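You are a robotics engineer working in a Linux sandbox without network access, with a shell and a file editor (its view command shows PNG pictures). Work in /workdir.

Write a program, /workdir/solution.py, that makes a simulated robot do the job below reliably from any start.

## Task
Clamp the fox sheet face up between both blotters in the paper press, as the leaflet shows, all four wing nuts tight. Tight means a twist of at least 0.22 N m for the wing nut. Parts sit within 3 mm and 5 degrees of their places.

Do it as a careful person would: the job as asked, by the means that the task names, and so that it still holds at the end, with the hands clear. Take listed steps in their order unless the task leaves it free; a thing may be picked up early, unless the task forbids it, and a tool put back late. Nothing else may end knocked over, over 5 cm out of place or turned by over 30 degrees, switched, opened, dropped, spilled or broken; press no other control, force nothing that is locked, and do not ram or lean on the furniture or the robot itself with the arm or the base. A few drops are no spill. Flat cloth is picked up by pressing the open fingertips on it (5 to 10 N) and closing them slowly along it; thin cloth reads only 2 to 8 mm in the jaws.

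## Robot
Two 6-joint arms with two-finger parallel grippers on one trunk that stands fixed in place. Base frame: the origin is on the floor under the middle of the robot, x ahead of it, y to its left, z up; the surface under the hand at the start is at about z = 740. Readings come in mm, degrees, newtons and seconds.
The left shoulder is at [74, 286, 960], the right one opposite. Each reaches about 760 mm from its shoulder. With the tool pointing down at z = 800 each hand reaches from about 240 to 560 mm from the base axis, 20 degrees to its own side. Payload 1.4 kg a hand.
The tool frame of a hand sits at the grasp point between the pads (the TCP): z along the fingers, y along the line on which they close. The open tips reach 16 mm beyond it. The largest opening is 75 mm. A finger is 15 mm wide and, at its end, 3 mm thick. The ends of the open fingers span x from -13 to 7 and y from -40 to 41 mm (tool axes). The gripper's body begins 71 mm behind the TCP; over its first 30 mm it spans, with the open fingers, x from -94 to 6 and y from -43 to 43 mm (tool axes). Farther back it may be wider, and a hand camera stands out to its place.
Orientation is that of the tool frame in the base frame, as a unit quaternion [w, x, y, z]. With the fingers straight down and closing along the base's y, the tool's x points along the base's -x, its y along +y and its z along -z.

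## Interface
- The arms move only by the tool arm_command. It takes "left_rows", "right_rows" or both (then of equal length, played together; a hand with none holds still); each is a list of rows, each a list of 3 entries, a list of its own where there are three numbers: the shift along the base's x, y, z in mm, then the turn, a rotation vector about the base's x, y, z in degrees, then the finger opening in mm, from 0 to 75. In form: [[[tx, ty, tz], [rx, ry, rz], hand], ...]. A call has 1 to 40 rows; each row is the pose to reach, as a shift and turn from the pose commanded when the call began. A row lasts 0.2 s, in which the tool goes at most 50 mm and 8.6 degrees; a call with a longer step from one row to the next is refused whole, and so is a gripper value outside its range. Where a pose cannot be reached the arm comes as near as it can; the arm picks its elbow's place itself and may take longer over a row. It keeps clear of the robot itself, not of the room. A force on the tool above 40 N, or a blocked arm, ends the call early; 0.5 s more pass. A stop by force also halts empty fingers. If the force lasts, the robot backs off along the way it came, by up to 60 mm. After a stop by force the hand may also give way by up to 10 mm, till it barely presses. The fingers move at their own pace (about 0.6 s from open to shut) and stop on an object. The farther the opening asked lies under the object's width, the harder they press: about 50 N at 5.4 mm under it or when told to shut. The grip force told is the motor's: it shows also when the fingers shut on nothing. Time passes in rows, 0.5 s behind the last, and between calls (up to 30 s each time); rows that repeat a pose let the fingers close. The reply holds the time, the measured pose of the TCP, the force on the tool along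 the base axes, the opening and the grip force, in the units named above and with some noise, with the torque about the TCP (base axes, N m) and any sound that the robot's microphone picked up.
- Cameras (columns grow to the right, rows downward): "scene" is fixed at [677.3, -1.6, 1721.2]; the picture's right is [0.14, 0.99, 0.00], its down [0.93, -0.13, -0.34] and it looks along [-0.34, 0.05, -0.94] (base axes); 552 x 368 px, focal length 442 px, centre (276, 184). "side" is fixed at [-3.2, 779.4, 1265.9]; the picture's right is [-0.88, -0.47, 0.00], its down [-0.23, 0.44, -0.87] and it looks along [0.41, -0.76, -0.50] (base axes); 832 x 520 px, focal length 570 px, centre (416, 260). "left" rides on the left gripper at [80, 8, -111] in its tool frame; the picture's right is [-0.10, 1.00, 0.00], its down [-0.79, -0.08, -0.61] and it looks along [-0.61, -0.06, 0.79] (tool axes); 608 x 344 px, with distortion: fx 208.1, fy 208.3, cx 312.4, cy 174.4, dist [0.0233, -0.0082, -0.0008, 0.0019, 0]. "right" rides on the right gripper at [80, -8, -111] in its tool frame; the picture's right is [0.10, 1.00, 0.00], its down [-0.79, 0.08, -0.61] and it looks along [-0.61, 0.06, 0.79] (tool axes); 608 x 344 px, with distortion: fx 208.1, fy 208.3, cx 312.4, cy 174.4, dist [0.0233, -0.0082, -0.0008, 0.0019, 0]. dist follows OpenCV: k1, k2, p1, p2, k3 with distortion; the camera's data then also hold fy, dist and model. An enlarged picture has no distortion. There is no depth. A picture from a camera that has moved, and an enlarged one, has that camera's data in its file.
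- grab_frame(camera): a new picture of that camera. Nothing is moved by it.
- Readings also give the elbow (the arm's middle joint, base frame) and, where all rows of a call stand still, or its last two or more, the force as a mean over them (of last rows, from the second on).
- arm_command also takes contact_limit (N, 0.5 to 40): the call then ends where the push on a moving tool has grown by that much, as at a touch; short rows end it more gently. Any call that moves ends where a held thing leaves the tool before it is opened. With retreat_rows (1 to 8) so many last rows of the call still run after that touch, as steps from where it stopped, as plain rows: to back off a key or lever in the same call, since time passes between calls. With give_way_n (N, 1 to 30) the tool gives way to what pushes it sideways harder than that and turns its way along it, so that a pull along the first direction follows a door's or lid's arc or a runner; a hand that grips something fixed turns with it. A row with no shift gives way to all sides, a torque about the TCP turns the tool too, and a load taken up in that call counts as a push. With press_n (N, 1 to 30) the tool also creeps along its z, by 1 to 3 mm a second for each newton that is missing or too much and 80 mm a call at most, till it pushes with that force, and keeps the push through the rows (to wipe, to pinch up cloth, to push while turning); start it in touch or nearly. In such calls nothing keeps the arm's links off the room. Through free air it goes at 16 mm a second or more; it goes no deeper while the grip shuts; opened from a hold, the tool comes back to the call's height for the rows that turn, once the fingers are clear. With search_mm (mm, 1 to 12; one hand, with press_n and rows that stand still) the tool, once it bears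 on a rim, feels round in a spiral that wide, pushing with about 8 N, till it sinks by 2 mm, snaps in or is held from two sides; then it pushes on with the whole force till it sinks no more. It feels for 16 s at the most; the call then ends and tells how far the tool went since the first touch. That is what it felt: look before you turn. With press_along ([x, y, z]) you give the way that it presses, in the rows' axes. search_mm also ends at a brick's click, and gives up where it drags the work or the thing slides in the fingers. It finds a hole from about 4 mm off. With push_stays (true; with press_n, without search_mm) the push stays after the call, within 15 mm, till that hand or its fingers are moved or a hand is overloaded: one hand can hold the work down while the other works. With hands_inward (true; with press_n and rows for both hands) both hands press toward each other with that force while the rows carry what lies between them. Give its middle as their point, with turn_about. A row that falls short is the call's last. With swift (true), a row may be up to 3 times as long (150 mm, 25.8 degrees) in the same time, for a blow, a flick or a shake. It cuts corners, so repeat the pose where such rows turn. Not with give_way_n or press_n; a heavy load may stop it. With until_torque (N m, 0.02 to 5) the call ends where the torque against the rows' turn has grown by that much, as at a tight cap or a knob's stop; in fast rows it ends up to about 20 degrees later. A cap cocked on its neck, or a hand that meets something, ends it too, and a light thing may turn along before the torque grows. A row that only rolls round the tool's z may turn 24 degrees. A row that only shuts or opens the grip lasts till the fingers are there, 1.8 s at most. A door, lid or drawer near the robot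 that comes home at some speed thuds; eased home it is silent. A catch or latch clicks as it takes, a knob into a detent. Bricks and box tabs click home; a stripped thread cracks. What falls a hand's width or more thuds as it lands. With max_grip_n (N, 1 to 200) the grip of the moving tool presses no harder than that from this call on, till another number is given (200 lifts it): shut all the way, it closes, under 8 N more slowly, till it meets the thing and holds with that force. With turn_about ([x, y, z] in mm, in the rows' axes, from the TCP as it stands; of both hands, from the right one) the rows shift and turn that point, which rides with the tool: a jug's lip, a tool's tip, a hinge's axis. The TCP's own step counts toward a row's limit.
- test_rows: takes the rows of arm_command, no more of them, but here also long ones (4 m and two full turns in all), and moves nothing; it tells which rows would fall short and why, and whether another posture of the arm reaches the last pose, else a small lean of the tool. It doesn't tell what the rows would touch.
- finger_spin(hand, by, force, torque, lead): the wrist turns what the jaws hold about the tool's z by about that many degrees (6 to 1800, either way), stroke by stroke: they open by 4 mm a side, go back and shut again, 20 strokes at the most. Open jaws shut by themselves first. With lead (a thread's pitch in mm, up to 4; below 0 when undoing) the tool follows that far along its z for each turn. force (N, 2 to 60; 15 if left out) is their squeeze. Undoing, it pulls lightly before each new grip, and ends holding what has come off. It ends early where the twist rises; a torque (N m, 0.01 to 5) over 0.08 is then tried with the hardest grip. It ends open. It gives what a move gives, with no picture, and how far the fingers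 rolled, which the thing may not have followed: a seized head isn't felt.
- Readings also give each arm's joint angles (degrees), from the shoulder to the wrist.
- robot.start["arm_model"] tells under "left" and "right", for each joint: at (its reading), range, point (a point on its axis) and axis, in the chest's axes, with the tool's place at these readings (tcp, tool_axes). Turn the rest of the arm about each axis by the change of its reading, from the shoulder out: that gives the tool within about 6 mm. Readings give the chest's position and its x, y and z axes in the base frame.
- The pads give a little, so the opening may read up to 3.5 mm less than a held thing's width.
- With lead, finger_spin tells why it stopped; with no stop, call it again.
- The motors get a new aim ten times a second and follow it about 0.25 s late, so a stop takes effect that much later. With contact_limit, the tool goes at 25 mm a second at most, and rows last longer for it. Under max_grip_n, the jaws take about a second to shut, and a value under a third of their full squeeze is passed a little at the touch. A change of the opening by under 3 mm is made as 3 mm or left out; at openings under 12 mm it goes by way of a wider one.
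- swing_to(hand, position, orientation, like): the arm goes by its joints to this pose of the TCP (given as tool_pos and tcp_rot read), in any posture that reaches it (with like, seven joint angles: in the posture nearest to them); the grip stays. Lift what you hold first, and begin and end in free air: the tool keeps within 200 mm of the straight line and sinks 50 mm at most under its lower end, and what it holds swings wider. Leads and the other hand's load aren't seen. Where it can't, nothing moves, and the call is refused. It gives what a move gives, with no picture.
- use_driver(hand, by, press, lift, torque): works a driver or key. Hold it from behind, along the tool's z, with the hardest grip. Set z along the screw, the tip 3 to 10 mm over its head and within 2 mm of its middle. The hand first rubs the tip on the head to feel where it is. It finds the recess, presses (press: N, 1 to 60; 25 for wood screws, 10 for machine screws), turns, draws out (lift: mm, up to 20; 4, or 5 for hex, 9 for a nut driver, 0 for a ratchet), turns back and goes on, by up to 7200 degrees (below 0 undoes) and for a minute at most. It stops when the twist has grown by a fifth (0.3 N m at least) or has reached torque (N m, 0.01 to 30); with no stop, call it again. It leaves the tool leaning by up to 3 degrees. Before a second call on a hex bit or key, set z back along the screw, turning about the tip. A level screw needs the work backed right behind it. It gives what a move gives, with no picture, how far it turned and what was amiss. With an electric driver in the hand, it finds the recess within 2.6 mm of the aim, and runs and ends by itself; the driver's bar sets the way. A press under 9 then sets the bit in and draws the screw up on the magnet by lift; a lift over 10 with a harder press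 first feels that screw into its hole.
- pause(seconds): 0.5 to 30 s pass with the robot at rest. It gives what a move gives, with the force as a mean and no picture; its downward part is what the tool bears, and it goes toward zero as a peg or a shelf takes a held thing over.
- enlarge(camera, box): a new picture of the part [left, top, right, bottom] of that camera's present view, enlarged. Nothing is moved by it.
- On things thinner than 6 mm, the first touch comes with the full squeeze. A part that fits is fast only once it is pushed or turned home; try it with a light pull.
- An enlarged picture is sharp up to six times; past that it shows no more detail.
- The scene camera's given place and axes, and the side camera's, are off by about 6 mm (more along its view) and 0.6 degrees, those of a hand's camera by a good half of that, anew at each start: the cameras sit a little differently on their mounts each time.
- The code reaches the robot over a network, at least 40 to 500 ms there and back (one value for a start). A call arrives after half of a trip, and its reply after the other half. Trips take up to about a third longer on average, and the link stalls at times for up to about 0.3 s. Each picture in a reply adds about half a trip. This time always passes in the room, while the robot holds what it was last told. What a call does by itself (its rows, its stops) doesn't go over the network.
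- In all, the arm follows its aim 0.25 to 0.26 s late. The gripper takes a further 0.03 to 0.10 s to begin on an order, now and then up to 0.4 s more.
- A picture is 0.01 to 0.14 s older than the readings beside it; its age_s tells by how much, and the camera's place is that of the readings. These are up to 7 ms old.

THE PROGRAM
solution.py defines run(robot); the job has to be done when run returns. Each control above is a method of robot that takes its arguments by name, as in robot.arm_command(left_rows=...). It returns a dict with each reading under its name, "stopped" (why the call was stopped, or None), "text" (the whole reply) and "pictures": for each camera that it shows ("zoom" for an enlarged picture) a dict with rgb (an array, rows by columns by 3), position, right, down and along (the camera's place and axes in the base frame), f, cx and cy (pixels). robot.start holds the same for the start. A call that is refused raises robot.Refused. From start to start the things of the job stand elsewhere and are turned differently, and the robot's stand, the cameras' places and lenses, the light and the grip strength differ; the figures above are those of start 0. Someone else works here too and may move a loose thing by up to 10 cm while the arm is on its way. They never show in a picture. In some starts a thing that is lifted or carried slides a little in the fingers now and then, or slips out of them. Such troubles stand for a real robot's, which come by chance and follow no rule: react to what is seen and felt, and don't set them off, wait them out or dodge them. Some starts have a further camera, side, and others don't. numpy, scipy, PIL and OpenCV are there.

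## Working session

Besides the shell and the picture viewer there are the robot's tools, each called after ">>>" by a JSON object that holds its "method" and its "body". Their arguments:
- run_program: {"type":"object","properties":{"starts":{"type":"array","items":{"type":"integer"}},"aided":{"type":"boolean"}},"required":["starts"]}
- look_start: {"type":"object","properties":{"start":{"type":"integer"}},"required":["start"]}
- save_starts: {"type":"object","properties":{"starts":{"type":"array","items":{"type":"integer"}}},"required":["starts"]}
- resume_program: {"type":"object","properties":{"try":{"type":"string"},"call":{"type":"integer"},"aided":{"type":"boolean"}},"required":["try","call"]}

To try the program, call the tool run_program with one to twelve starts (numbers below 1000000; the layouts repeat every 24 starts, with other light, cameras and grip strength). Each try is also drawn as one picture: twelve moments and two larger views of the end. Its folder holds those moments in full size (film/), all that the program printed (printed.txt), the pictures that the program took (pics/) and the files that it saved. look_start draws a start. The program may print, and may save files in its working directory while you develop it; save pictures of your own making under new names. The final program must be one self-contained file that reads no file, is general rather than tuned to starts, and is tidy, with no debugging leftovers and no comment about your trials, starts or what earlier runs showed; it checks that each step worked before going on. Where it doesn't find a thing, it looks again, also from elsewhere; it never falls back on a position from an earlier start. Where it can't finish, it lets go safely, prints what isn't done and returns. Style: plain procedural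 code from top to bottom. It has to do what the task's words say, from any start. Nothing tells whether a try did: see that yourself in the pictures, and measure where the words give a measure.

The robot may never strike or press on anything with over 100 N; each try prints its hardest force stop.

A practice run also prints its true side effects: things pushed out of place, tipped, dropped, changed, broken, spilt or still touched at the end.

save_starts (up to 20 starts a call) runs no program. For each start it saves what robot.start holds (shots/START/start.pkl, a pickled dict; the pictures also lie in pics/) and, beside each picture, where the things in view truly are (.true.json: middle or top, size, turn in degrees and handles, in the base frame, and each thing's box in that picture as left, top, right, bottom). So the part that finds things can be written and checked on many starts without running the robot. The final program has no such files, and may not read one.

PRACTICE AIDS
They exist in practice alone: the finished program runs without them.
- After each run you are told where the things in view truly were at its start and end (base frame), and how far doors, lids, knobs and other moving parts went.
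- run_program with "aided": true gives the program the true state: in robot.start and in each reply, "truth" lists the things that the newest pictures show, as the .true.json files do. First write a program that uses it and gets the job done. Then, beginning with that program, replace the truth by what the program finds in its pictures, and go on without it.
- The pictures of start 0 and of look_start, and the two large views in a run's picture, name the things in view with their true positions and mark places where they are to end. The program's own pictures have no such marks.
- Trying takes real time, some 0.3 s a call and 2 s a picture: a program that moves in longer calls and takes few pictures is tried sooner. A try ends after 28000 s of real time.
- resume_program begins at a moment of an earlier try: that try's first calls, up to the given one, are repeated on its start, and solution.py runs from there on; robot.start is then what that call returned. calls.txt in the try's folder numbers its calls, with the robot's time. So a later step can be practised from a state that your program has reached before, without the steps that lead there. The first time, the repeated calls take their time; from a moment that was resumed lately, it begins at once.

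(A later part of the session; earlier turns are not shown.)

```bash
cd /workdir && cat src/h_sheets.py
```

```text
# ---------------------------------------------------------------- sheets

SHEET_OPENING, SHEET_BITE = 26, 28
# The lower finger lets a sheet sink between these openings, until its end is this high over the stack.
EASING_OPENINGS, FINGER_CLEAR = (42, 66), 3.5
# Let go at this tilt, a sheet is neither drawn along by the finger nor pushed away by it.
NEUTRAL_TILT = 36
# The first two sheets are laid this much short, as they move on a little when they leave the finger.
LAID_SHORT = (1.0, 1.2)
# The edge of the upper blotter is set down this far beyond the fox sheet, which it would otherwise drag along.
BEYOND_FOX = 9.0
# A sheet is slid with the nearly shut fingers, whose lowest corner presses on it; on wood it needs more force.
SLIDING_OPENING, SLIDING_FORCES, HARDEST_SLIDING = 4, (4.0, 1.5, 1.5), 8.0
SLIDING_CORNERS = np.array(list(itertools.product((6.0, -5.5), (5, -5), [16])))
# The joints that slide it, and the friction of the leaning wrist in degrees.
SLIDING_JOINTS, WRIST_DRAG = [1, 3, 4], 1.6
# How far from its middle, on the mean, a sliding sheet rubs on what lies under it.
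RUB_RADIUS = 55


def stack_height(count):
    return sum(2 * sheet.kind.half[2] for sheet in job.sheets[:count])


def sheet_places(index):
    """The poses in which the sheet may be laid on the base; a blotter may lie either way up."""
    kind, fox = job.sheets[index].kind, job.sheets[1]
    for yaw, flip in itertools.product((0, 180), (0,) if kind is FOX else (0, 180)):
        place = job.base @ flat(0, 0, stack_height(index) + kind.half[2], yaw) @ pose(rot(Y, flip), 0 * Z)
        if index < 2:
            yield place @ flat(0, LAID_SHORT[index], 0)
        else:
            fox_edge = apply(inv(place) @ fox.T, corners(FOX.half))[:, 1].min()
            yield place @ flat(0, np.clip(fox_edge - BEYOND_FOX + kind.half[1], -5, 1), 0)


def propped(place, kind, tilt):
    """The sheet with its far edge at its place and its held edge raised."""
    return turned(place, apply(place, -kind.half[1] * Y), unit(np.cross(place[:3, 1], Z)), tilt)


def on_show(index, place, tilt):
    """The two poses in which the held sheet is measured; a blotter's edge does not show against the other blotter."""
    wanted, ahead = propped(place, job.sheets[index].kind, tilt), -place[:3, 1] * (index == 2)
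    return shifted(wanted, 20 * ahead + 30 * Z), shifted(wanted, 6 * ahead + 11 * Z)


def sheet_grip(kind, side, lean):
    """The tool in the sheet's axes, holding the middle of its top edge."""
    R = np.c_[side * X, side * Z, -Y] @ rot(Y, -lean)
    return pose(R, (kind.half[1] - SHEET_BITE) * Y - R @ (16 * Z))


def lower_finger(R, opening):
    """From the TCP to the end of the lower finger: the middle of its inner face, and how much lower it reaches."""
    return R @ [0, -np.sign(R[2, 1]) * opening / 2, 16], 3 * abs(R[2, 1]) + 6 * abs(R[2, 0])


def easing_down(place, kind, hold, tilt):
    """The tool pose in which the opened lower finger holds the sheet's edge by its very end, just over the stack."""
    R, up_finger = (propped(place, kind, tilt) @ inv(hold))[:3, :3], propped(place, kind, tilt)[:3, 1]
    tip, under = lower_finger(R, EASING_OPENINGS[1])
    last = np.degrees((FINGER_CLEAR + under + 7 * up_finger[2]) / (2 * kind.half[1]))
    return pose(R, apply(propped(place, kind, last), kind.half[1] * Y) - 7 * up_finger - tip)


def way_out(T, place):
    return [shifted(T, back * place[:3, 1] + up * Z) for back, up in ((13, 3), (22, 9), (22, 40))]


def plan_laying(arm, index, grip):
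    """The rating, the place and the tilt for each way to lay a sheet that is held so."""
    kind, options = job.sheets[index].kind, []
    skip = [name_of(other) for other in job.sheets[:index + 1]]
    for place in sheet_places(index):
        for tilt in sorted(range(28, 70, 4), key=lambda tilt: abs(tilt - NEUTRAL_TILT)):
            held = propped(place, kind, tilt) @ grip
            low = easing_down(place, kind, inv(grip), tilt)
            poses = [low] + way_out(low, place)
            room = room_along(arm, [held, on_show(index, place, tilt)[0] @ grip] + poses)
            if (room > 2 and posture_ok(arm, held, 4, 8, skip)
                    and all(posture_ok(arm, T, 72, 7, skip + ["base"]) for T in poses)):
                options.append((min(room, 8) - abs(tilt - NEUTRAL_TILT), place, tilt))
                break
    return options


def plan_sheet(index):
    """The arm and the grip that lay this sheet best, with room to spare."""
    sheet, options = job.sheets[index], []
    skip = [name_of(other) for other in job.sheets[:index + 1]]
    for arm, side, lean in itertools.product(job.arms, (1, -1), (-12, 0, 12, 24, 36)):
        grip = sheet_grip(sheet.kind, side, lean)
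        room = room_along(arm, [sheet.T @ grip, shifted(sheet.T @ grip, 50 * Z)])
        if room > 2 and posture_ok(arm, sheet.T @ grip, SHEET_OPENING, 6, skip):
            options += [(rating + min(room - 8, 0) - abs(lean) / 4 - 2 * arm.side + whim(), arm, grip)
                        for rating, _, _ in plan_laying(arm, index, grip)]
    if not options:
        raise Trouble("no hand can bring the sheet to the press")
    return max(options, key=lambda o: o[0])[1:]


def take_sheet(arm, sheet, grip):
    above = shifted(sheet.T @ grip, 50 * Z)
    beside = shifted(above, 55 * sheet.T[:3, 2])
    travel(arm, beside if posture_ok(arm, beside, SHEET_OPENING, 10) else above, SHEET_OPENING)
    view = hand_view(arm, apply(sheet.T, sheet.kind.body[0]), 15)
    view.screens.append(apply(sheet.T, block((56, 18), 0, 12) - (sheet.kind.half[1] - 9) * Y))
    guesses = [shifted(sheet.T, aside * sheet.T[:3, 2]) for aside in (0, 5, -5, 10, -10)]
    T, found = best_fit(view, sheet.kind, guesses, 5, [6, 6, 2, 1, 0.7, 3])
    show("sheet", view, between(sheet.T, T), found)  # DEV
    if found < 0.4:
        raise Trouble("a sheet is not where it was seen")
    sheet.T = T
    checked(glide(arm, shifted(T @ grip, 50 * Z), shifted(T @ grip, 38 * Z)))
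    settle(arm, shifted(T @ grip, 38 * Z), 2.5)
    checked(glide(arm, T @ grip, speed=10))
    settle(arm, T @ grip, 1.2)
    take_hold(arm, sheet, 2 * sheet.kind.half[2])
    checked(rise(arm, 50, 12))


def see_held_sheet(arm):
    """Measures over the base how the sheet lies in the hand, and tells how far it has slid.

    Along its line of sight the camera tells little. A sheet that is missed time and again has fallen.
    """
    sheet, expected, pinch = arm.held, tool_pose(arm) @ arm.hold, apply(tool_pose(arm), 10 * Z)
    near = [(0, y, 0) for y in (0, -8, 8, -16)]
    far = itertools.product(range(-42, 43, 12), (0, -10, 10, -20), range(-20, 21, 10))
    for pad, slips, enough in ((25, near, 0.6), (70, far, 0.45)):
        view = scene_view(apply(expected, sheet.kind.body[0]), pad)
        if sheet is job.sheets[2]:
            mark_decoy(view, apply(job.sheets[0].T, corners(BLOTTER.half)), 3)
        guesses = [turned(expected @ flat(x, y, 0), pinch, expected[:3, 2], turn) for x, y, turn in slips]
        T, found = best_fit(view, sheet.kind, guesses, 6, [5, 5, 0.02, 1, 1, 3])
        show("held", view, between(expected, T), found)  # DEV
        if found > enough:
            sight = unit(T[:3, 3] - view.T[:3, 3])
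            off_plane = (T[:3, 3] - expected[:3, 3]) @ expected[:3, 2]
            carry(arm, inv(tool_pose(arm)) @ shifted(T, -0.7 * sight * off_plane / (sight @ expected[:3, 2])))
            return np.linalg.norm(between(expected, tool_pose(arm) @ arm.hold))
    if job.setbacks > 1 and progress() <= job.reached:
        let_go(arm, SHEET_OPENING, "laid")
        sheet.T = job.base @ flat(0, 0, stack_height(job.stacked + 1))
    raise Trouble("the sheet is not in the hand as it was")


def check_base():
    """Makes sure with the fixed camera that the base, as far as it shows, still stands where it did."""
    view = scene_view(apply(job.base, corners(PRESS)), 15)
    view.screens += [apply(tool_pose(arm) @ arm.hold, arm.held.kind.body[0]) for arm in job.arms if arm.held]
    T, found = fit(view, job.base, RIMMED_BASE, [3, 3, 0.02, 0.02, 0.02, 1], [8, 5, 3])
    show("base", view, between(job.base, T), found)  # DEV
    if found < 0.25 or np.linalg.norm(between(job.base, T)) > (3.5 if found < 0.6 else 1.5):
        raise Trouble("the base is not where it was")


def height_error(arm):
    """How much higher the fingertips are than the arm's model says, going by the base in the hand's camera."""
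    view, tip = hand_view(arm, apply(job.base, corners(PRESS)), 10), apply(tool_pose(arm), 16 * Z)
    view.screens.append(apply(tool_pose(arm) @ arm.hold, arm.held.kind.body[0]))
    guesses = [shifted(job.base, 6 * way) for way in (0 * Z, Z, -Z, X, -X, Y, -Y)]
    seen, found = best_fit(view, RIMMED_BASE, guesses, 6, [6, 6, 6, 1.5, 1.5, 1.5], 0.75)
    show("drift", view, apply(job.base @ inv(seen), tip) - tip, between(seen, job.base)[3:], found, hold=arm.hold)  # DEV
    return np.clip((apply(job.base @ inv(seen), tip) - tip)[2], -8, 5) if found > 0.4 else -3


def ease_down(arm, place, tilt, error):
    """Lets the held edge sink on the lower finger, at last by the opening alone: a falling sheet shifts the others."""
    sheet, low = arm.held, easing_down(place, arm.held.kind, arm.hold, tilt)
    let_go(arm, EASING_OPENINGS[0], "laid")
    sheet.T = place
    checked(glide(arm, low, speed=10))
    above = between(low, tool_pose(arm))[2] + error
    if above > 4.5:
        dip(arm, above - 2)
        above = between(low, tool_pose(arm))[2] + error
    log("ease", between(low, tool_pose(arm)), above)  # DEV
    fingers(arm, EASING_OPENINGS[1] + 2 * above / abs(low[2, 1]))
    checked(glide(arm, *way_out(tool_pose(arm), place), speed=6))


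def lay_sheet(arm, index):
    """Holds the sheet's far edge just over its line, lets the near edge down and draws the finger out."""
    sheet = arm.held
    for _ in range(3):
        options = plan_laying(arm, index, inv(arm.hold))
        if not options:
            raise Trouble("the hand cannot lay the sheet as it holds it")
        _, place, tilt = max(options, key=lambda o: o[0])
        log("PLAN", arm.name, tilt, inv(arm.hold)[:3, 2])  # DEV
        high, low = on_show(index, place, tilt)
        travel(arm, high @ inv(arm.hold))
        if see_held_sheet(arm) < 15:
            break
    check_base()
    checked(glide(arm, low @ inv(arm.hold), speed=10))
    settle(arm, low @ inv(arm.hold), 1.2, 3)
    error, wanted = height_error(arm), propped(place, sheet.kind, tilt)
    see_held_sheet(arm)
    checked(glide(arm, shifted(wanted, (2.5 - max(0, error)) * Z) @ inv(arm.hold), speed=4))
    log("touch", between(wanted, tool_pose(arm) @ arm.hold), arm.force)  # DEV
    ease_down(arm, place, tilt, error)
    park(arm)


def rough_offset(view, index):
    """About where a laid blotter is, by the blue that it shows; blue over the lower one's margin tells nothing."""
    image, shown = top_down(view, BASE_Z)
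    if index:
        lower, fox = (box_distance(sheet.T, (*sheet.kind.half[:2], 99), map_points(BASE_Z)) for sheet in job.sheets[:2])
        shown &= (lower > 1) | (fox < -1)
    yaws, near = heading(job.base[:3, 0]) + np.arange(-24, 25, 2), np.linalg.norm(MAP - job.base[:2, 3], axis=2) < 80
    for T in rectangles((2 * bluish(image) - 1) * shown, BLOTTER.half[:2], BASE_Z, yaws, near, 1):
        T = inv(job.base) @ T
        return np.r_[T[:2, 3], heading(T[:3, 0])]
    raise Trouble("a sheet is not on the base")


def without_wood(view):
    """The view with the base's wood, its shades and its outline evenly light, and with what is blue dark."""
    wood = sample(view.image, project(view, apply(job.base, along_sides(corners(np.subtract(PRESS, 6)), 20)[0])))
    blue = view.image[..., 2:] - view.image[..., :1] * np.percentile(wood[:, 2] / (wood[:, 0] + 1), 35)
    return altered(view, image=np.clip(120 - blue, 0, 120).repeat(3, 2).astype("f4"))


def see_laid(index, afresh):
    """Measures a laid sheet's offset from its place (shift and turn in the base's axes); tells whether it was seen.

    The upper blotter shows a clear edge only where it juts over the lower one, elsewhere a faint shade.
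    """
    sheet = job.sheets[index]
    level = job.base @ flat(0, 0, stack_height(index + 1) - sheet.kind.half[2])
    view = scene_view(apply(level, corners(sheet.kind.half)), 35)
    reach = 24 if afresh and sheet.kind is FOX else 7
    if afresh and sheet.kind is BLOTTER:
        sheet.offset = rough_offset(view, index)
        log("rough", sheet.offset)  # DEV
    P, D = along_sides(corners(sheet.kind.half), 30)
    normals = np.cross(D, Z)
    effects = np.c_[normals[:, :2], np.radians(np.cross(P, normals)[:, 2])]
    shown = in_sight(view, apply(level, P)) & uncovered(view.T[:3, 3], apply(level, P), view.screens, 4)

    def seen(view, rule):
        expected, span = level @ flat(*sheet.offset[:2], 0, sheet.offset[2]), reach * pixels_per_mm(view, level)
        spots, _, strength = find_edges(view, expected, P, D, rule, span)
        job.last_fit = view, spots, strength * shown, strength * shown  # DEV
        jut = ((apply(inv(level), back_project(view, spots, level[2, 3])) - P) * normals).sum(1)
        return jut, strength * shown / max(shown.sum(), 40)

    clear_jut, clear = seen(view, blue_outside) if sheet.kind is FOX else seen(without_wood(view), dark_inside)
    faint_jut, faint = seen(view, shaded_outside) if index == 2 else (0, 0 * clear)
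    beneath = effects @ job.sheets[0].offset if index == 2 else -99
    best = sheet.offset
    for step, count in ((1, reach), (0.15, 8)):
        shifts = np.arange(-count, count + 1) * step
        offsets = best + np.array(list(itertools.product(shifts, shifts, np.arange(-8, 9) * step * 0.6)))
        juts = offsets @ effects.T
        score = (np.exp(-((np.maximum(juts, beneath) - clear_jut) / (0.6 + step)) ** 2 / 2) @ clear
                 + (np.exp(-((juts - faint_jut) / (0.6 + step)) ** 2 / 2) * (juts < beneath - 1)) @ faint / 2)
        best = offsets[np.argmax(score - 0.002 * np.linalg.norm(offsets - sheet.offset, axis=1))]
    show("laid", view, index, best, score.max(), shown.sum())  # DEV
    if score.max() > 0.3:
        sheet.offset, sheet.T = best, level @ flat(*best[:2], 0, best[2])
    return score.max() > 0.3


def sheet_offset(index):
    check_base()
    if not see_laid(index, True):
        raise Trouble("a sheet is not on the base")
    return job.sheets[index].offset


def amiss(offset):
    """The shift of a sheet with this offset, and as much of its turn, in radians, as is worth correcting."""
    return offset * [1, 1, 0], np.radians(offset[2] - np.clip(offset[2], -1.5, 1.5))


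def way_home(offset, spot):
    """The shift that takes a spot of a sheet with this offset to where the spot belongs."""
    shift, turn = amiss(offset)
    return -shift - turn * np.cross(Z, spot)


def left_askew(offset, spot):
    """How many mm the sheet is still out of place, by its turn about the spot, when that spot is drawn home."""
    shift, turn = amiss(offset)
    return abs(RUB_RADIUS ** 2 * turn - np.cross(spot, shift)[2]) / np.hypot(RUB_RADIUS, np.linalg.norm(spot))


def touching_corner(R):
    """From the TCP to the lowest point of the nearly shut fingers."""
    points = SLIDING_CORNERS @ R.T
    return points[points[:, 2] < points[:, 2].min() + 1].mean(0)


def sliding_step(arm, q, corner, shift):
    """The change of the sliding joints that shifts the touching corner so."""
    step = np.zeros(6)
    step[SLIDING_JOINTS] = np.linalg.solve(levers(arm, q + arm.errors[:6], corner)[SLIDING_JOINTS].T, shift)
    return step


def sliding_room(arm, q, skip):
    """The room that the hand has to spare in this posture, with a wide berth for the studs."""
    T = true_pose(arm, q)
    others = [name for name in obstacles() if not name.startswith("stud")]
    return min(room_for(arm, T, SLIDING_OPENING, skip, lift=25), clearance(tool_balls(T, SLIDING_OPENING), others) - 9)


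def sliding_poses(sheet, spot):
    """The rating, the arm and the tool pose of each way to put the fingertips on the spot.

    The hand leans far over, so that the soft wrist keeps the touch light, with its camera to one side.
    """
    skip = [name_of(other) for other in job.sheets if other.state == "laid"]
    outline = apply(sheet.T, along_sides(corners(sheet.kind.half), 8)[0])
    point, shift = apply(sheet.T, spot + sheet.kind.half[2] * Z), job.base[:3, :3] @ way_home(sheet.offset, spot)
    for arm, lean, turn in itertools.product(job.arms, (28, 34, 40, 46, 52), (-105, -92, -80, 80, 92, 105)):
        outward = unit((point - arm.root) * [1, 1, 0])
        R = rot(np.cross(outward, Z), lean) @ pointing_down(heading(outward) + turn)
        corner = touching_corner(R)
        T = pose(R, point - corner)
        q, room = joints_for(arm, T)
        if room > 4:
            end = q + sliding_step(arm, q, corner, unit(shift) * min(np.linalg.norm(shift) + 4, 16))
            room = min(sliding_room(arm, q, skip), sliding_room(arm, end, skip))
        if room > 0 and joints_for(arm, T)[1] > 4:
            shown = uncovered(job.scene_pose[:3, 3], outline, arm_bodies(arm, q), 4).reshape(2, 2, -1)
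            slope = np.degrees(np.arcsin(unit(levers(arm, q, corner)[3])[2]))
            yield (min(room, 10) - abs(abs(slope) - 38) / 2 + 2 * shown.sum((0, 2)).min()
                   - 3 * max(0, outward @ unit(shift)) + (point - sheet.T[:3, 3]) @ shift / 150 + whim(), arm, T)


def plan_sliding(sheet):
    """The spot, the arm and the tool pose with which a laid sheet is best drawn to its place."""
    spots = np.array(list(itertools.product((-50, -25, 0, 25, 50), (-34, -17, 0, 17, 34), [0])), float)
    options, tried = [], 0
    for spot in sorted(spots, key=lambda spot: left_askew(sheet.offset, spot)):
        poses = list(sliding_poses(sheet, spot))
        options += [(rating - 7 * max(0.7, left_askew(sheet.offset, spot)), spot, arm, T) for rating, arm, T in poses]
        tried += bool(poses)
        if tried == 8:
            break
    if not options:
        raise Trouble("no hand can reach a sheet that is out of place")
    return max(options, key=lambda o: o[0])[1:]


def bearing(arm, q):
    """The joint command under which the tool at q bears its burden and no joint is urged on."""
    return q + arm.sag - SOFTNESS * load_torques(arm, q)


def touch_lightly(arm, height):
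    """Swings the fingertips down by the wrist until they rest on something, as is expected with the TCP that high."""
    arm.burden, lead = 1.5 * Z, WRIST_DRAG
    for _ in range(18):
        before = tool_pose(arm)[2, 3]
        checked(send(arm, joint_rows(arm, [bearing(arm, arm.q) + lead * np.eye(6)[3]], 3)))
        if before - tool_pose(arm)[2, 3] < 0.8:
            if before < height + 2.5 or lead > WRIST_DRAG + 1.2:
                return
            lead += 0.7
    raise Trouble("the fingertips did not get down on the sheet")


def draw_home(arm, index, spot, corner):
    """Draws the sheet under the fingertips step by step, and presses harder where it does not follow them."""
    sheet, each, goal = job.sheets[index], np.arange(6), arm.q.copy()
    leads = np.outer([0, 1, -1], FRICTION_BAND)
    leads[:, 3] = WRIST_DRAG, WRIST_DRAG, 0
    fingertip, slipped, least = tool_pose(arm)[:3, :3].T @ corner, 0 * Z, 1.5
    arm.burden = SLIDING_FORCES[index] * Z
    for _ in range(20):
        home = job.base[:3, :3] @ way_home(sheet.offset, spot)
        near_edge = (np.abs(spot + slipped @ sheet.T[:3, :3]) > sheet.kind.half - 10)[:2].any()
        if np.linalg.norm(home) < 0.7 or np.linalg.norm(slipped) > 20 or near_edge:
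            break
        step = sliding_step(arm, arm.q, corner, unit(home) * np.clip(0.8 * np.linalg.norm(home), least, 5))
        way = (np.sign(step) * (np.abs(step) > [1, 0.06, 1, 0.2, 0.1, 1])).astype(int)
        goal[SLIDING_JOINTS] = (arm.q + step)[SLIDING_JOINTS]
        tip_was, spot_was = apply(tool_pose(arm), fingertip), apply(sheet.T, spot)
        q0 = arm.q  # DEV
        checked(send(arm, joint_rows(arm, [bearing(arm, goal) + leads[way, each]], 2)))
        leads[way, each] += 0.6 * (goal - arm.q) * np.abs(way) * (each != 3)
        if not see_laid(index, False):
            break
        followed = apply(sheet.T, spot) - spot_was
        slip = (apply(tool_pose(arm), fingertip) - tip_was - followed) * [1, 1, 0]
        slipped, least = slipped + slip, 1.5 * (np.linalg.norm(followed) < 0.3)
        if slip @ unit(home) > 1.2 and np.linalg.norm(slipped) > 3:
            arm.burden = min(1.4 * arm.burden[2], HARDEST_SLIDING) * Z
        outward = unit((tool_pose(arm)[:3, 3] - arm.root) * [1, 1, 0])  # DEV
        log("  drag", np.array([home @ outward, np.cross(outward, home)[2]]), "want", step[SLIDING_JOINTS], "got", (arm.q - q0)[:5], "e", (inverse(arm, arm.command)[0] - arm.q)[SLIDING_JOINTS], "slip", np.array([slip @ outward, np.cross(outward, slip)[2]]), arm.burden[2])  # DEV
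    log("slid", sheet.offset, np.linalg.norm(slipped), arm.burden[2])  # DEV


def slide_sheet(index):
    """Rests the fingertips on a laid sheet and draws it toward its place under the fixed camera."""
    sheet = job.sheets[index]
    spot, arm, T = plan_sliding(sheet)
    q, corner = joints_for(arm, T)[0], touching_corner(T[:3, :3])
    log("slide with", arm.name, spot[:2], left_askew(sheet.offset, spot), T[:3, 2], q, sheet.offset)  # DEV
    lift = np.eye(6)[3] / levers(arm, q, corner)[3, 2]
    travel(arm, shifted(true_pose(arm, q + 10 * lift), 15 * Z), SLIDING_OPENING)
    checked(glide(arm, true_pose(arm, q + 10 * lift), speed=8))
    touch_lightly(arm, T[2, 3])
    log("touched", between(T, tool_pose(arm)), arm.q - q)  # DEV
    if see_laid(index, False):
        draw_home(arm, index, spot, corner)
    checked(send(arm, joint_rows(arm, [bearing(arm, arm.q)], 4)))
    arm.burden = 0 * Z
    checked(send(arm, joint_rows(arm, [bearing(arm, arm.q + 12 * lift)], 4)))
    checked(rise(arm, 25, 8))
    park(arm)


def true_up(index):
    """Measures a laid sheet and slides it to its place where that is needed."""
    for shift, turn in ((1.2, 2.5), (1.2, 2.8), (1.2, 3), (1.5, 3), (1.5, 3.2), (1.8, 3.4), (2.1, 3.6), (2.4, 3.8)):
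        offset = sheet_offset(index)
        if np.hypot(*offset[:2]) < shift and abs(offset[2]) < turn:
            return
        slide_sheet(index)
        rel("blotter", "fox sheet")  # DEV
    raise Trouble("a sheet could not be brought to its place")


def check_face(sheet):
    points = apply(sheet.T, box_points((60, 40, 0), 2))
    view = scene_view(points, 5)
    colours = sample(view.image, project(view, points))
    if np.mean(contrast(colours, np.percentile(colours, 90, axis=0)) > 0.12) < 0.04:
        raise Trouble("the fox sheet does not lie face up")


def stack_sheets():
    for index, sheet in enumerate(job.sheets):
        if sheet.state == "racked":
            arm, grip = plan_sheet(index)
            take_sheet(arm, sheet, grip)
        if sheet.state == "held":
            lay_sheet(holder_of(sheet), index)
            rel("blotter", "fox sheet"); snapshot("laid%d" % index)  # DEV
        if index == job.stacked:
            true_up(index)
            if sheet.kind is FOX:
                check_face(sheet)
                see_laid(0, False)
            job.stacked += 1
    rel("blotter", "fox sheet"); snapshot("sheets")  # DEV
```

```bash
cd /workdir && cat src/j_small.py src/k_nuts.py
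```

```text
# ---------------------------------------------------------------- washers and nuts in the hand

# With this lean the wrist stands over the fingertips, so the arm hardly moves as they turn.
SPIN_LEAN = 11


def tipped(kind, T):
    """How far a part is tipped from the way it goes on a stud; a washer may go either way up."""
    return min(tilt_of(T), 180 - tilt_of(T)) if kind is WASHER else tilt_of(T)


def lies_flat(part):
    return tilt_of(part.T) < 14


def underside(kind):
    return kind.middle[2] - kind.half[2]


def grip_size(part, turn=0):
    """The part's width where it is gripped, the opening of the coming fingers, and how much less they may read."""
    if turn % 180 and (part.kind is NUT or tilt_of(part.T) > 55):
        width = np.ptp(apply(part.T, np.vstack(part.kind.body)) @ grip_pose(part, turn, 0)[:3, 1])
        return width, width + 12, width - 3
    return (22, 36, 3.5) if part.kind is WASHER else (16, 30, 3.5) if lies_flat(part) else (39.5, 54, 3.5)


def grip_pose(part, turn, lean, back=0):
    """The tool round a washer, the hub of a standing nut or the wing tips of a lying one, or some mm back from it."""
    T = part.T
    if lies_flat(part):
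        bottom = apply(T, underside(part.kind) * Z)
        point, yaw, level = bottom + 4 * Z, heading(T[:3, 0]), bottom[2]
    elif part.kind is WASHER:
        point, yaw, level = apply(T, 3 * T[2, 2] * Z), heading(T[:3, 2]), max(BOARD_Z, T[2, 3] - 5)
    else:
        point, yaw, level = apply(T, 12 * Z), heading(T[:3, 0]) + 90, apply(T, np.vstack(NUT.body))[:, 2].min()
    return tips_round(point - back * rot(Z, yaw + turn)[:, 0], pointing_down(yaw + turn, lean), level)


def roomiest(arm, choices, opening, skip, lift=45):
    """Of the choices (tool pose, yaw), the room to spare and the yaw of the best; the wrist is rather left straight."""
    rated = []
    for T, yaw in choices:
        room = min(15, room_for(arm, T, opening, skip, lift=lift))
        rated.append((room - abs(joints_for(arm, T)[0][5]) / 200 + whim() * (room > 4), room, yaw))
    return max(rated)[1:]


def best_grip(arm, part, lean, original=None):
    """The room to spare and the turn of the best grip with this lean; a part may be a stand-in for its original."""
    turns = range(0, 360, 20) if part.kind is WASHER and lies_flat(part) else (0, 180)
    choices = [(grip_pose(part, turn, lean), turn) for turn in turns]
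    return roomiest(arm, choices, grip_size(part)[1], [name_of(original or part)])


def pick_small(arm, part, turn, lean, back=0):
    """Takes a washer or a nut, unless the hand's camera shows it lying otherwise than was thought; tells which."""
    width, opening, slack = grip_size(part, turn)
    travel(arm, shifted(grip_pose(part, turn, lean, back), 42 * Z), opening)
    if not look_at(arm, part, 18):
        return False
    above = shifted(grip_pose(part, turn, lean, back), (np.ptp(apply(part.T, np.vstack(part.kind.body))[:, 2]) + 4) * Z)
    checked(glide(arm, above))
    settle(arm, above, 1.2)
    if not look_at(arm, part, 6):
        checked(rise(arm, 25))
        return False
    T = grip_pose(part, turn, lean, back)
    bear_down(arm, T)
    log("down", between(T, tool_pose(arm)), arm.force)  # DEV
    if tool_pose(arm)[2, 3] > T[2, 3] + 4:
        raise Trouble("the fingers did not get down beside the part")
    take_hold(arm, part, width, width - 3 if back else slack)
    carry(arm, inv(T) @ part.T)
    checked(send(arm, [forward(arm, arm.q)]))
    checked(rise(arm, 35))
    return True


def in_tool_axes(arm, view):
    back = inv(tool_pose(arm))
    return altered(view, T=back @ view.T, screens=[apply(back, body) for body in view.screens])


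def see_hold(arm, view):
    """Measures how the small part lies in the hand; that it has sunk or leans is believed only where it is plain."""
    view, kind = in_tool_axes(arm, view), arm.held.kind
    guesses = [shifted(arm.hold, x * X) for x in (0, 2, -2, -5)]
    hold, found = best_fit(view, kind, guesses, 2.5, [4, 0.3, 0.02, 0.05, 0.05, 3], 0.75)
    guesses = [hold, shifted(hold, [-2, 0, 3])]
    sunk, sunk_fit = best_fit(view, kind, guesses, 2.5, [4, 0.3, 2, 0.05, 0.05, 3], max(0.7, found))
    leaning, leaning_fit = best_fit(view, kind, [sunk], 2.5, [4, 0.3, 2, 0.05, 8, 3])
    show("hold", view, hold[:3, 3], found, sunk[:3, 3], sunk_fit, between(arm.hold, leaning)[4], leaning_fit)  # DEV
    if abs(sunk[2, 3] - hold[2, 3]) > 2 and sunk_fit > found + 0.03:
        hold, found = sunk, sunk_fit
    if abs(between(hold, leaning)[4]) > 3 and leaning_fit > found + 0.1:
        hold, found = leaning, leaning_fit
    if found < 0.4:
        raise Trouble("the part is no longer in the hand as it was")
    carry(arm, hold)


# ---------------------------------------------------------------- putting parts on the studs

def new_seats():
    """For each stud, in crosswise order: the parts on it, and how far its nut has come."""
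    return [SimpleNamespace(index=i, washer=None, nut=None, down=False) for i in (0, 2, 1, 3)]


def stud_tip(seat, base=None):
    return apply(job.base if base is None else base, STUDS[seat.index] + STUD_HEIGHT * Z)


def bare_length(seat):
    return STUD_HEIGHT - stack_height(3) - PLATE_THICK - (8 if seat.washer else 0)


def bare_stud(seat):
    """The stud as far as it shows, in axes at its tip."""
    length = bare_length(seat)
    marks = [circle(-length * Z, 11, 40) + (dark_inside,)] if seat.washer else []
    return make_kind([np.vstack([cylinder(4, -length, -1), circle(0 * Z, 3, 32)[0]])], steely, any_edge, 0.8, marks)


def on_stud(seat, yaw, lean, base=None):
    """The tool pose in which the hand holds a part that is all the way down on the stud."""
    bottom = stud_tip(seat, base) - bare_length(seat) * Z
    return tips_round(bottom + 4 * Z, pointing_down(yaw, lean), bottom[2])


def names_at(seat):
    return ["stud%d" % seat.index] + [name_of(part) for part in (seat.washer, seat.nut) if part]


def best_approach(arm, seat, lean):
    """The room to spare and the yaw with which a washer is best put on this stud."""
    yaws = heading(stud_tip(seat) - arm.root) + np.arange(-100, 101, 20)
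    return roomiest(arm, [(on_stud(seat, yaw, lean), yaw) for yaw in yaws], 36, names_at(seat), 60)


def find_stud(view, seat, tip, reach):
    """The stud's tip, near the expected one; a wide search begins at several places, as the table is grey too."""
    kind, spread = bare_stud(seat), [reach, reach, 0.4, 0.01, 0.01, 0.01]
    T, found = locate(view, kind, [flat(*tip)], reach, spread)
    if found < 0.8 and reach > 5:
        guesses = [flat(*tip + np.multiply(d, 0.7 * reach)) for d in itertools.product((0, -1, 1), (0, -1, 1), [0])]
        T, found = max((T, found), locate(view, kind, guesses, 0.4 * reach, spread, 9), key=lambda result: result[1])
    show("stud", view, T[:3, 3] - tip, found, guess=tip)  # DEV
    if found < (0.4 if reach > 5 else 0.3):
        raise Trouble("a stud is not where it was seen")
    return T[:3, 3]


def see_stud(arm, seat, tip, reach):
    """Measures in one picture the part in the hand and the stud below it; returns the stud's tip."""
    body = np.vstack(arm.held.kind.body)
    view = hand_view(arm, np.vstack([apply(tool_pose(arm) @ arm.hold, body), tip, tip - 20 * Z]), reach + 6)
    see_hold(arm, view)
    view.screens += [apply(tool_pose(arm) @ arm.hold, piece) for piece in arm.held.kind.body]
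    return find_stud(view, seat, tip, reach)


def holding_over(arm, tip, yaw, gap):
    """The tool pose that holds the part level and its underside gap mm over the tip."""
    R = inv(arm.hold)[:3, :3]
    T = flat(*tip + (gap - underside(arm.held.kind)) * Z, yaw - heading(-R[:, 0]))
    return T @ inv(arm.hold)


def gap_over(arm, tip):
    return apply(tool_pose(arm) @ arm.hold, underside(arm.held.kind) * Z) - tip


def landing(arm, tip):
    """How far from the tip the held part comes down when the arm dips."""
    gap = gap_over(arm, tip)
    return (gap + (gap[2] + 0.5) * dip_way(arm))[:2]


def line_up(arm, seat, tip, yaw, aside):
    """Aims the held part, from just above, at the stud, guided by the hand's camera; returns the stud's tip."""
    hover = shifted(holding_over(arm, tip, yaw, 0), -7 * dip_way(arm))
    checked(glide(arm, hover, speed=10))
    for _ in range(4):
        if not 3 < gap_over(arm, tip)[2] < 11 or np.hypot(*landing(arm, tip)) > 4:
            settle(arm, shifted(holding_over(arm, tip, yaw, 0), -7 * dip_way(arm)), 3, 3)
        trim(arm, lambda: landing(arm, tip) - aside)
        tip = see_stud(arm, seat, tip, 3)
        log("lined", landing(arm, tip), gap_over(arm, tip)[2])  # DEV
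        if np.hypot(*landing(arm, tip) - aside) < 0.7:
            break
    return tip


def felt_tip(arm, tip):
    """The stud's tip at the height at which the held washer rests on it, on the camera's line of sight."""
    sight = tip - (tool_pose(arm) @ camera_mount(arm))[:3, 3]
    return tip + sight / sight[2] * np.clip(gap_over(arm, tip)[2] + 0.7, -2.5, 2.5)


def touch_downs(arm, seat, yaw):
    """Lets the held part down on the stud, again and again with a slightly other aim; yields the stud's tip."""
    travel(arm, holding_over(arm, stud_tip(seat), yaw, 28))
    tip = see_stud(arm, seat, stud_tip(seat), 18)
    for ahead, across in ((0, 0), (0, 0), (0, 0), (1.3, 0), (-1.3, 0), (0, 1.3), (0, -1.3)):
        tip = line_up(arm, seat, tip, yaw, (rot(Z, yaw) @ [ahead, across, 0])[:2])
        dip(arm, gap_over(arm, tip)[2] + 10)
        log("touch", gap_over(arm, tip), arm.force)  # DEV
        felt = felt_tip(arm, tip) if arm.held.kind is WASHER else tip
        yield tip
        checked(rise(arm, 10 - gap_over(arm, felt)[2], 5))
        tip = felt
    raise Trouble("a washer or a nut does not go on its stud")


def washer_place(seat, tip):
    return flat(*tip - (bare_length(seat) - 4) * Z)


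def washer_is_on(view, seat, tip):
    """Whether the view shows a washer lying round this stud, which had none."""
    place = washer_place(seat, tip)
    view.screens.append(apply(flat(*tip), cylinder(4.5, 4 - bare_length(seat), 0)))
    T, found = best_fit(view, WASHER, [place], 3, [2, 2, 0.05, 0.05, 0.05, 0.05])
    show("seated", view, between(place, T), found)  # DEV
    return found > 0.45 and np.linalg.norm(between(place, T)[:2]) < 4


def fit_washer(arm, seat, yaw):
    for tip in touch_downs(arm, seat, yaw):
        if gap_over(arm, tip)[2] > -4:
            push(arm, -4 * Z)
        if gap_over(arm, tip)[2] < -4:
            break
    checked(glide(arm, holding_over(arm, tip, yaw, 2 - bare_length(seat)), speed=5))
    washer = arm.held
    let_go(arm, 36)
    checked(rise(arm, 35))
    if not washer_is_on(hand_view(arm, washer_place(seat, tip)[:3, 3], 28), seat, tip):
        raise Trouble("a washer did not stay on its stud")
    washer.T, washer.state, seat.washer = washer_place(seat, stud_tip(seat)), "on", washer


# ---------------------------------------------------------------- wing nuts

PITCH, NUT_OPENING = 1.25, 56
# The nuts are first left this far over their washers, so that none of them tips the plate.
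SLACK = 0.9
TIGHT_TORQUE = 0.36


def middle_yaw(arm, point):
    """The yaw of the hand over the point at which the wrist can turn equally far both ways."""
    outward = heading(point - arm.root)
    return outward - joints_for(arm, round_hub(point, outward))[0][5]


def spin_room(arm, seat, base=None):
    """The room to spare that the arm has for half-turn strokes at this stud."""
    outward, room = heading(stud_tip(seat, base) - arm.root), 99
    for turn in (0, 90, -90, 45, -45):
        T = on_stud(seat, outward + turn, SPIN_LEAN, base)
        room = min(room, joints_for(arm, shifted(T, 40 * Z))[1], joints_for(arm, T)[1])
        if room < 0 or room_for(arm, T, NUT_OPENING, ["stud", "part", "base", "plate", "handle"], lift=40) < 0:
            return -1
    return room


def spinners(seat):
    """The arms that can turn a nut on this stud, the one with the most room first."""
    rated = [(spin_room(arm, seat), arm) for arm in job.arms]
    return [arm for room, arm in sorted(rated, key=lambda r: -r[0]) if room > 0]


def round_hub(bottom, yaw):
    """The tool pose with the fingers round the hub of a nut whose underside is at this point."""
    return tips_round(bottom + 6 * Z, pointing_down(yaw, SPIN_LEAN), bottom[2] + 3)


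def swing(arm, T, axis, degrees, speed=25, **options):
    """Takes the tool from T round the upright line through the point axis."""
    poses = [turned(T, axis, Z, a) for a in np.linspace(0, degrees, int(abs(degrees) / 12) + 2)[1:]]
    return glide(arm, *poses, speed=speed, **options)


def see_nut(arm, seat, foot, gap, yaws):
    """Measures a nut on its stud: the middle of the washer's top, the gap between them and the wings' heading."""
    guesses, sightings = [flat(*foot + gap * Z, yaw) for yaw in yaws], []
    for reach in (12, 26):
        view = hand_view(arm, [foot - 8 * Z, foot + 30 * Z], reach + 16)
        sightings.append((view,) + locate(view, NUT, guesses, reach, [10, 10, 0.02, 0.02, 0.02, 8]))
        log("sighting", reach, sightings[-1][1][:3, 3] - foot, sightings[-1][2])  # DEV
        if sightings[-1][2] > 0.45:
            break
    view, nut, _ = max(sightings, key=lambda sighting: sighting[2])
    own = altered(view, screens=view.screens + [apply(nut, piece) for piece in NUT.body])
    under = flat(*nut[:2, 3], foot[2] - 4)
    away = unit((foot - view.T[:3, 3]) * [1, 1, 0])
    rim = make_kind(WASHER.body, darkness, dark_inside, 1)
    washer, washer_fit = best_fit(own, rim, [shifted(under, d * away) for d in (0, 3, -3, 6, -6)], 3,
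                                  [5, 5, 0.02, 0.02, 0.02, 0.02], 0.7)
    show("washer", own, washer[:3, 3] - foot, washer_fit)  # DEV
    foot, sight = apply(washer, 4 * Z), nut[:3, 3] - view.T[:3, 3]
    gap = nut[2, 3] - foot[2] + sight[2] * ((foot - nut[:3, 3]) @ away) / (sight @ away)
    nut, found = best_fit(view, NUT, [pose(nut[:3, :3], foot + gap * Z)], 1.5, [0.1, 0.1, 3, 0.02, 0.02, 5])
    show("nut", view, nut[2, 3] - foot[2], heading(nut[:3, 0]), found)  # DEV
    if found < 0.2 or washer_fit < 0.35 or not -3 < nut[2, 3] - foot[2] < 11:
        raise Trouble("a nut does not stand on its stud as it should")
    gap = max(0, nut[2, 3] - foot[2])
    seat.nut.T = flat(*stud_tip(seat) + (gap - bare_length(seat)) * Z, heading(nut[:3, 0]))
    return foot, gap, heading(nut[:3, 0])


def check_studs():
    """Looks with the fixed camera whether a washer or a nut has stayed on a stud or has left it."""
    for seat in job.seats:
        tip = stud_tip(seat)
        view = scene_view(tip, 40)
        rings = np.array([circle(tip + 10 * Z, radius, 48)[0] for radius in (11, 13, 15, 17)])
        brass = brassy(sample(view.image, project(view, rings))).reshape(8, -1).mean(0).max()
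        show("census", view, seat.index, brass)  # DEV
        if not seat.washer and washer_is_on(view, seat, tip):
            seat.washer = new_part(WASHER, washer_place(seat, tip), "on")
            job.washers.append(seat.washer)
        elif seat.washer and not seat.nut and brass > 0.25:
            seat.nut = new_part(NUT, flat(*tip - 3 * Z), "on")
            job.nuts.append(seat.nut)
        elif seat.nut and not seat.down and brass < 0.1:
            seat.nut.state, seat.nut = "loose", None


def start_nut(arm, seat):
    """Sets the held nut on the stud, gives it half a turn and tries with a light pull that the thread has taken."""
    yaw = middle_yaw(arm, stud_tip(seat)) + 90
    for tip in touch_downs(arm, seat, yaw):
        checked(swing(arm, holding_over(arm, tip, yaw, -9), tip, -180, 18))
        checked(glide(arm, holding_over(arm, tip, yaw - 180, 7), speed=4))
        log("pull", gap_over(arm, tip), arm.force)  # DEV
        if gap_over(arm, tip)[2] < 2.5 and arm.force[2] < -2.5:
            break
        checked(glide(arm, holding_over(arm, tip, yaw - 180, 12), speed=4))
        checked(swing(arm, holding_over(arm, tip, yaw - 180, 12), tip, 180))
    checked(send(arm, [forward(arm, arm.q)]))
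    seat.nut = arm.held
    let_go(arm, NUT_OPENING, "on")


def wings_at(arm, foot, wings):
    """The yaw that lines the fingers up with the wings, and how far the wrist can turn on from there."""
    middle = middle_yaw(arm, foot)
    ahead = 18 + wrap(wings - middle - 18, 180)
    return middle + ahead, ahead + 108


def come_to_nut(arm, seat):
    """Brings the open fingers to a nut on its stud and measures it."""
    foot = stud_tip(seat) - bare_length(seat) * Z
    gap, wings = seat.nut.T[2, 3] - foot[2], heading(seat.nut.T[:3, 0])
    if np.linalg.norm(tool_pose(arm)[:3, 3] - foot) > 45:
        travel(arm, shifted(round_hub(foot + gap * Z, wings_at(arm, foot, wings)[0]), 26 * Z), NUT_OPENING)
    return see_nut(arm, seat, foot, gap, wings + np.arange(0, 180, 15))


def shut_round(arm, T, width):
    """Shuts the fingers at T on a hub or a stud; goes higher where they meet the washer and lower where they miss."""
    opening = arm.opening
    for _ in range(4):
        settle(arm, T, 1.5, 3)
        gap = fingers(arm, 0)
        log("hub", between(T, tool_pose(arm))[:3], gap)  # DEV
        if width - 4 < gap < width + 2:
            return T
        fingers(arm, opening)
        T = shifted(T, (tool_pose(arm)[2, 3] - T[2, 3] + (3 if gap > width else -3)) * Z)
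        checked(glide(arm, T, speed=5))
    raise Trouble("the fingers did not close on a nut or a stud as they should")


def take_hub(arm, bottom, yaw):
    """Turns the open fingers round the stud to the yaw and shuts them on the nut's hub."""
    T, here, outward = round_hub(bottom, yaw), tool_pose(arm), heading(bottom - arm.root)
    start = outward + wrap(heading(-here[:3, 0]) - outward)
    height = (here[2, 3] - T[2, 3]) * (here[2, 3] - T[2, 3] > 8)
    if abs(yaw - start) > 3:
        checked(swing(arm, shifted(round_hub(bottom, start), height * Z), bottom, yaw - start))
    if height:
        checked(glide(arm, T, speed=10))
    return shut_round(arm, T, 16)


def turn_nut(arm, bottom, wings, degrees, torque, speed):
    """Turns a nut in strokes by the degrees or up to the torque; tells whether the torque stopped it."""
    while degrees > 20:
        yaw, travel_left = wings_at(arm, bottom, wings)
        stroke = min(degrees, 180, travel_left)
        reply = swing(arm, take_hub(arm, bottom, yaw), bottom, -stroke, speed, until_torque=torque)
        log("stroke", stroke, wrap(yaw - heading(-tool_pose(arm)[:3, 0]) - 90) + 90, arm.torque[2], arm.gap, reply["stopped"])  # DEV
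        fingers(arm, NUT_OPENING)
        if reply["stopped"]:
            regain(arm)
            return True
        bottom, wings, degrees = bottom - stroke * PITCH / 360 * Z, yaw - stroke + 1, degrees - stroke
    return False


def run_down(arm, seat):
    """Turns a started nut down until it is close over its washer."""
    for _ in range(5):
        foot, gap, wings = come_to_nut(arm, seat)
        degrees = (gap - SLACK) / PITCH * 360
        seat.down = degrees < 90
        if seat.down:
            break
        turn_nut(arm, foot + gap * Z, wings, min(degrees, 1260), 0.2, 25)
    checked(rise(arm, 35))
    if not seat.down:
        raise Trouble("a nut does not run down")


def tighten(arm, seat):
    """Turns a nut by half a turn at the most; tells whether it got tight and how far it went."""
    foot, gap, wings = come_to_nut(arm, seat)
    tight = turn_nut(arm, foot + gap * Z, wings, 180, TIGHT_TORQUE, 7.5)
    went = (wings - see_nut(arm, seat, foot, gap, wings + np.arange(0, 180, 15))[2] + 10) % 180 - 10
    log("TIGHTEN", seat.index, gap, tight, went)  # DEV
    checked(rise(arm, 35))
    return tight, went
```

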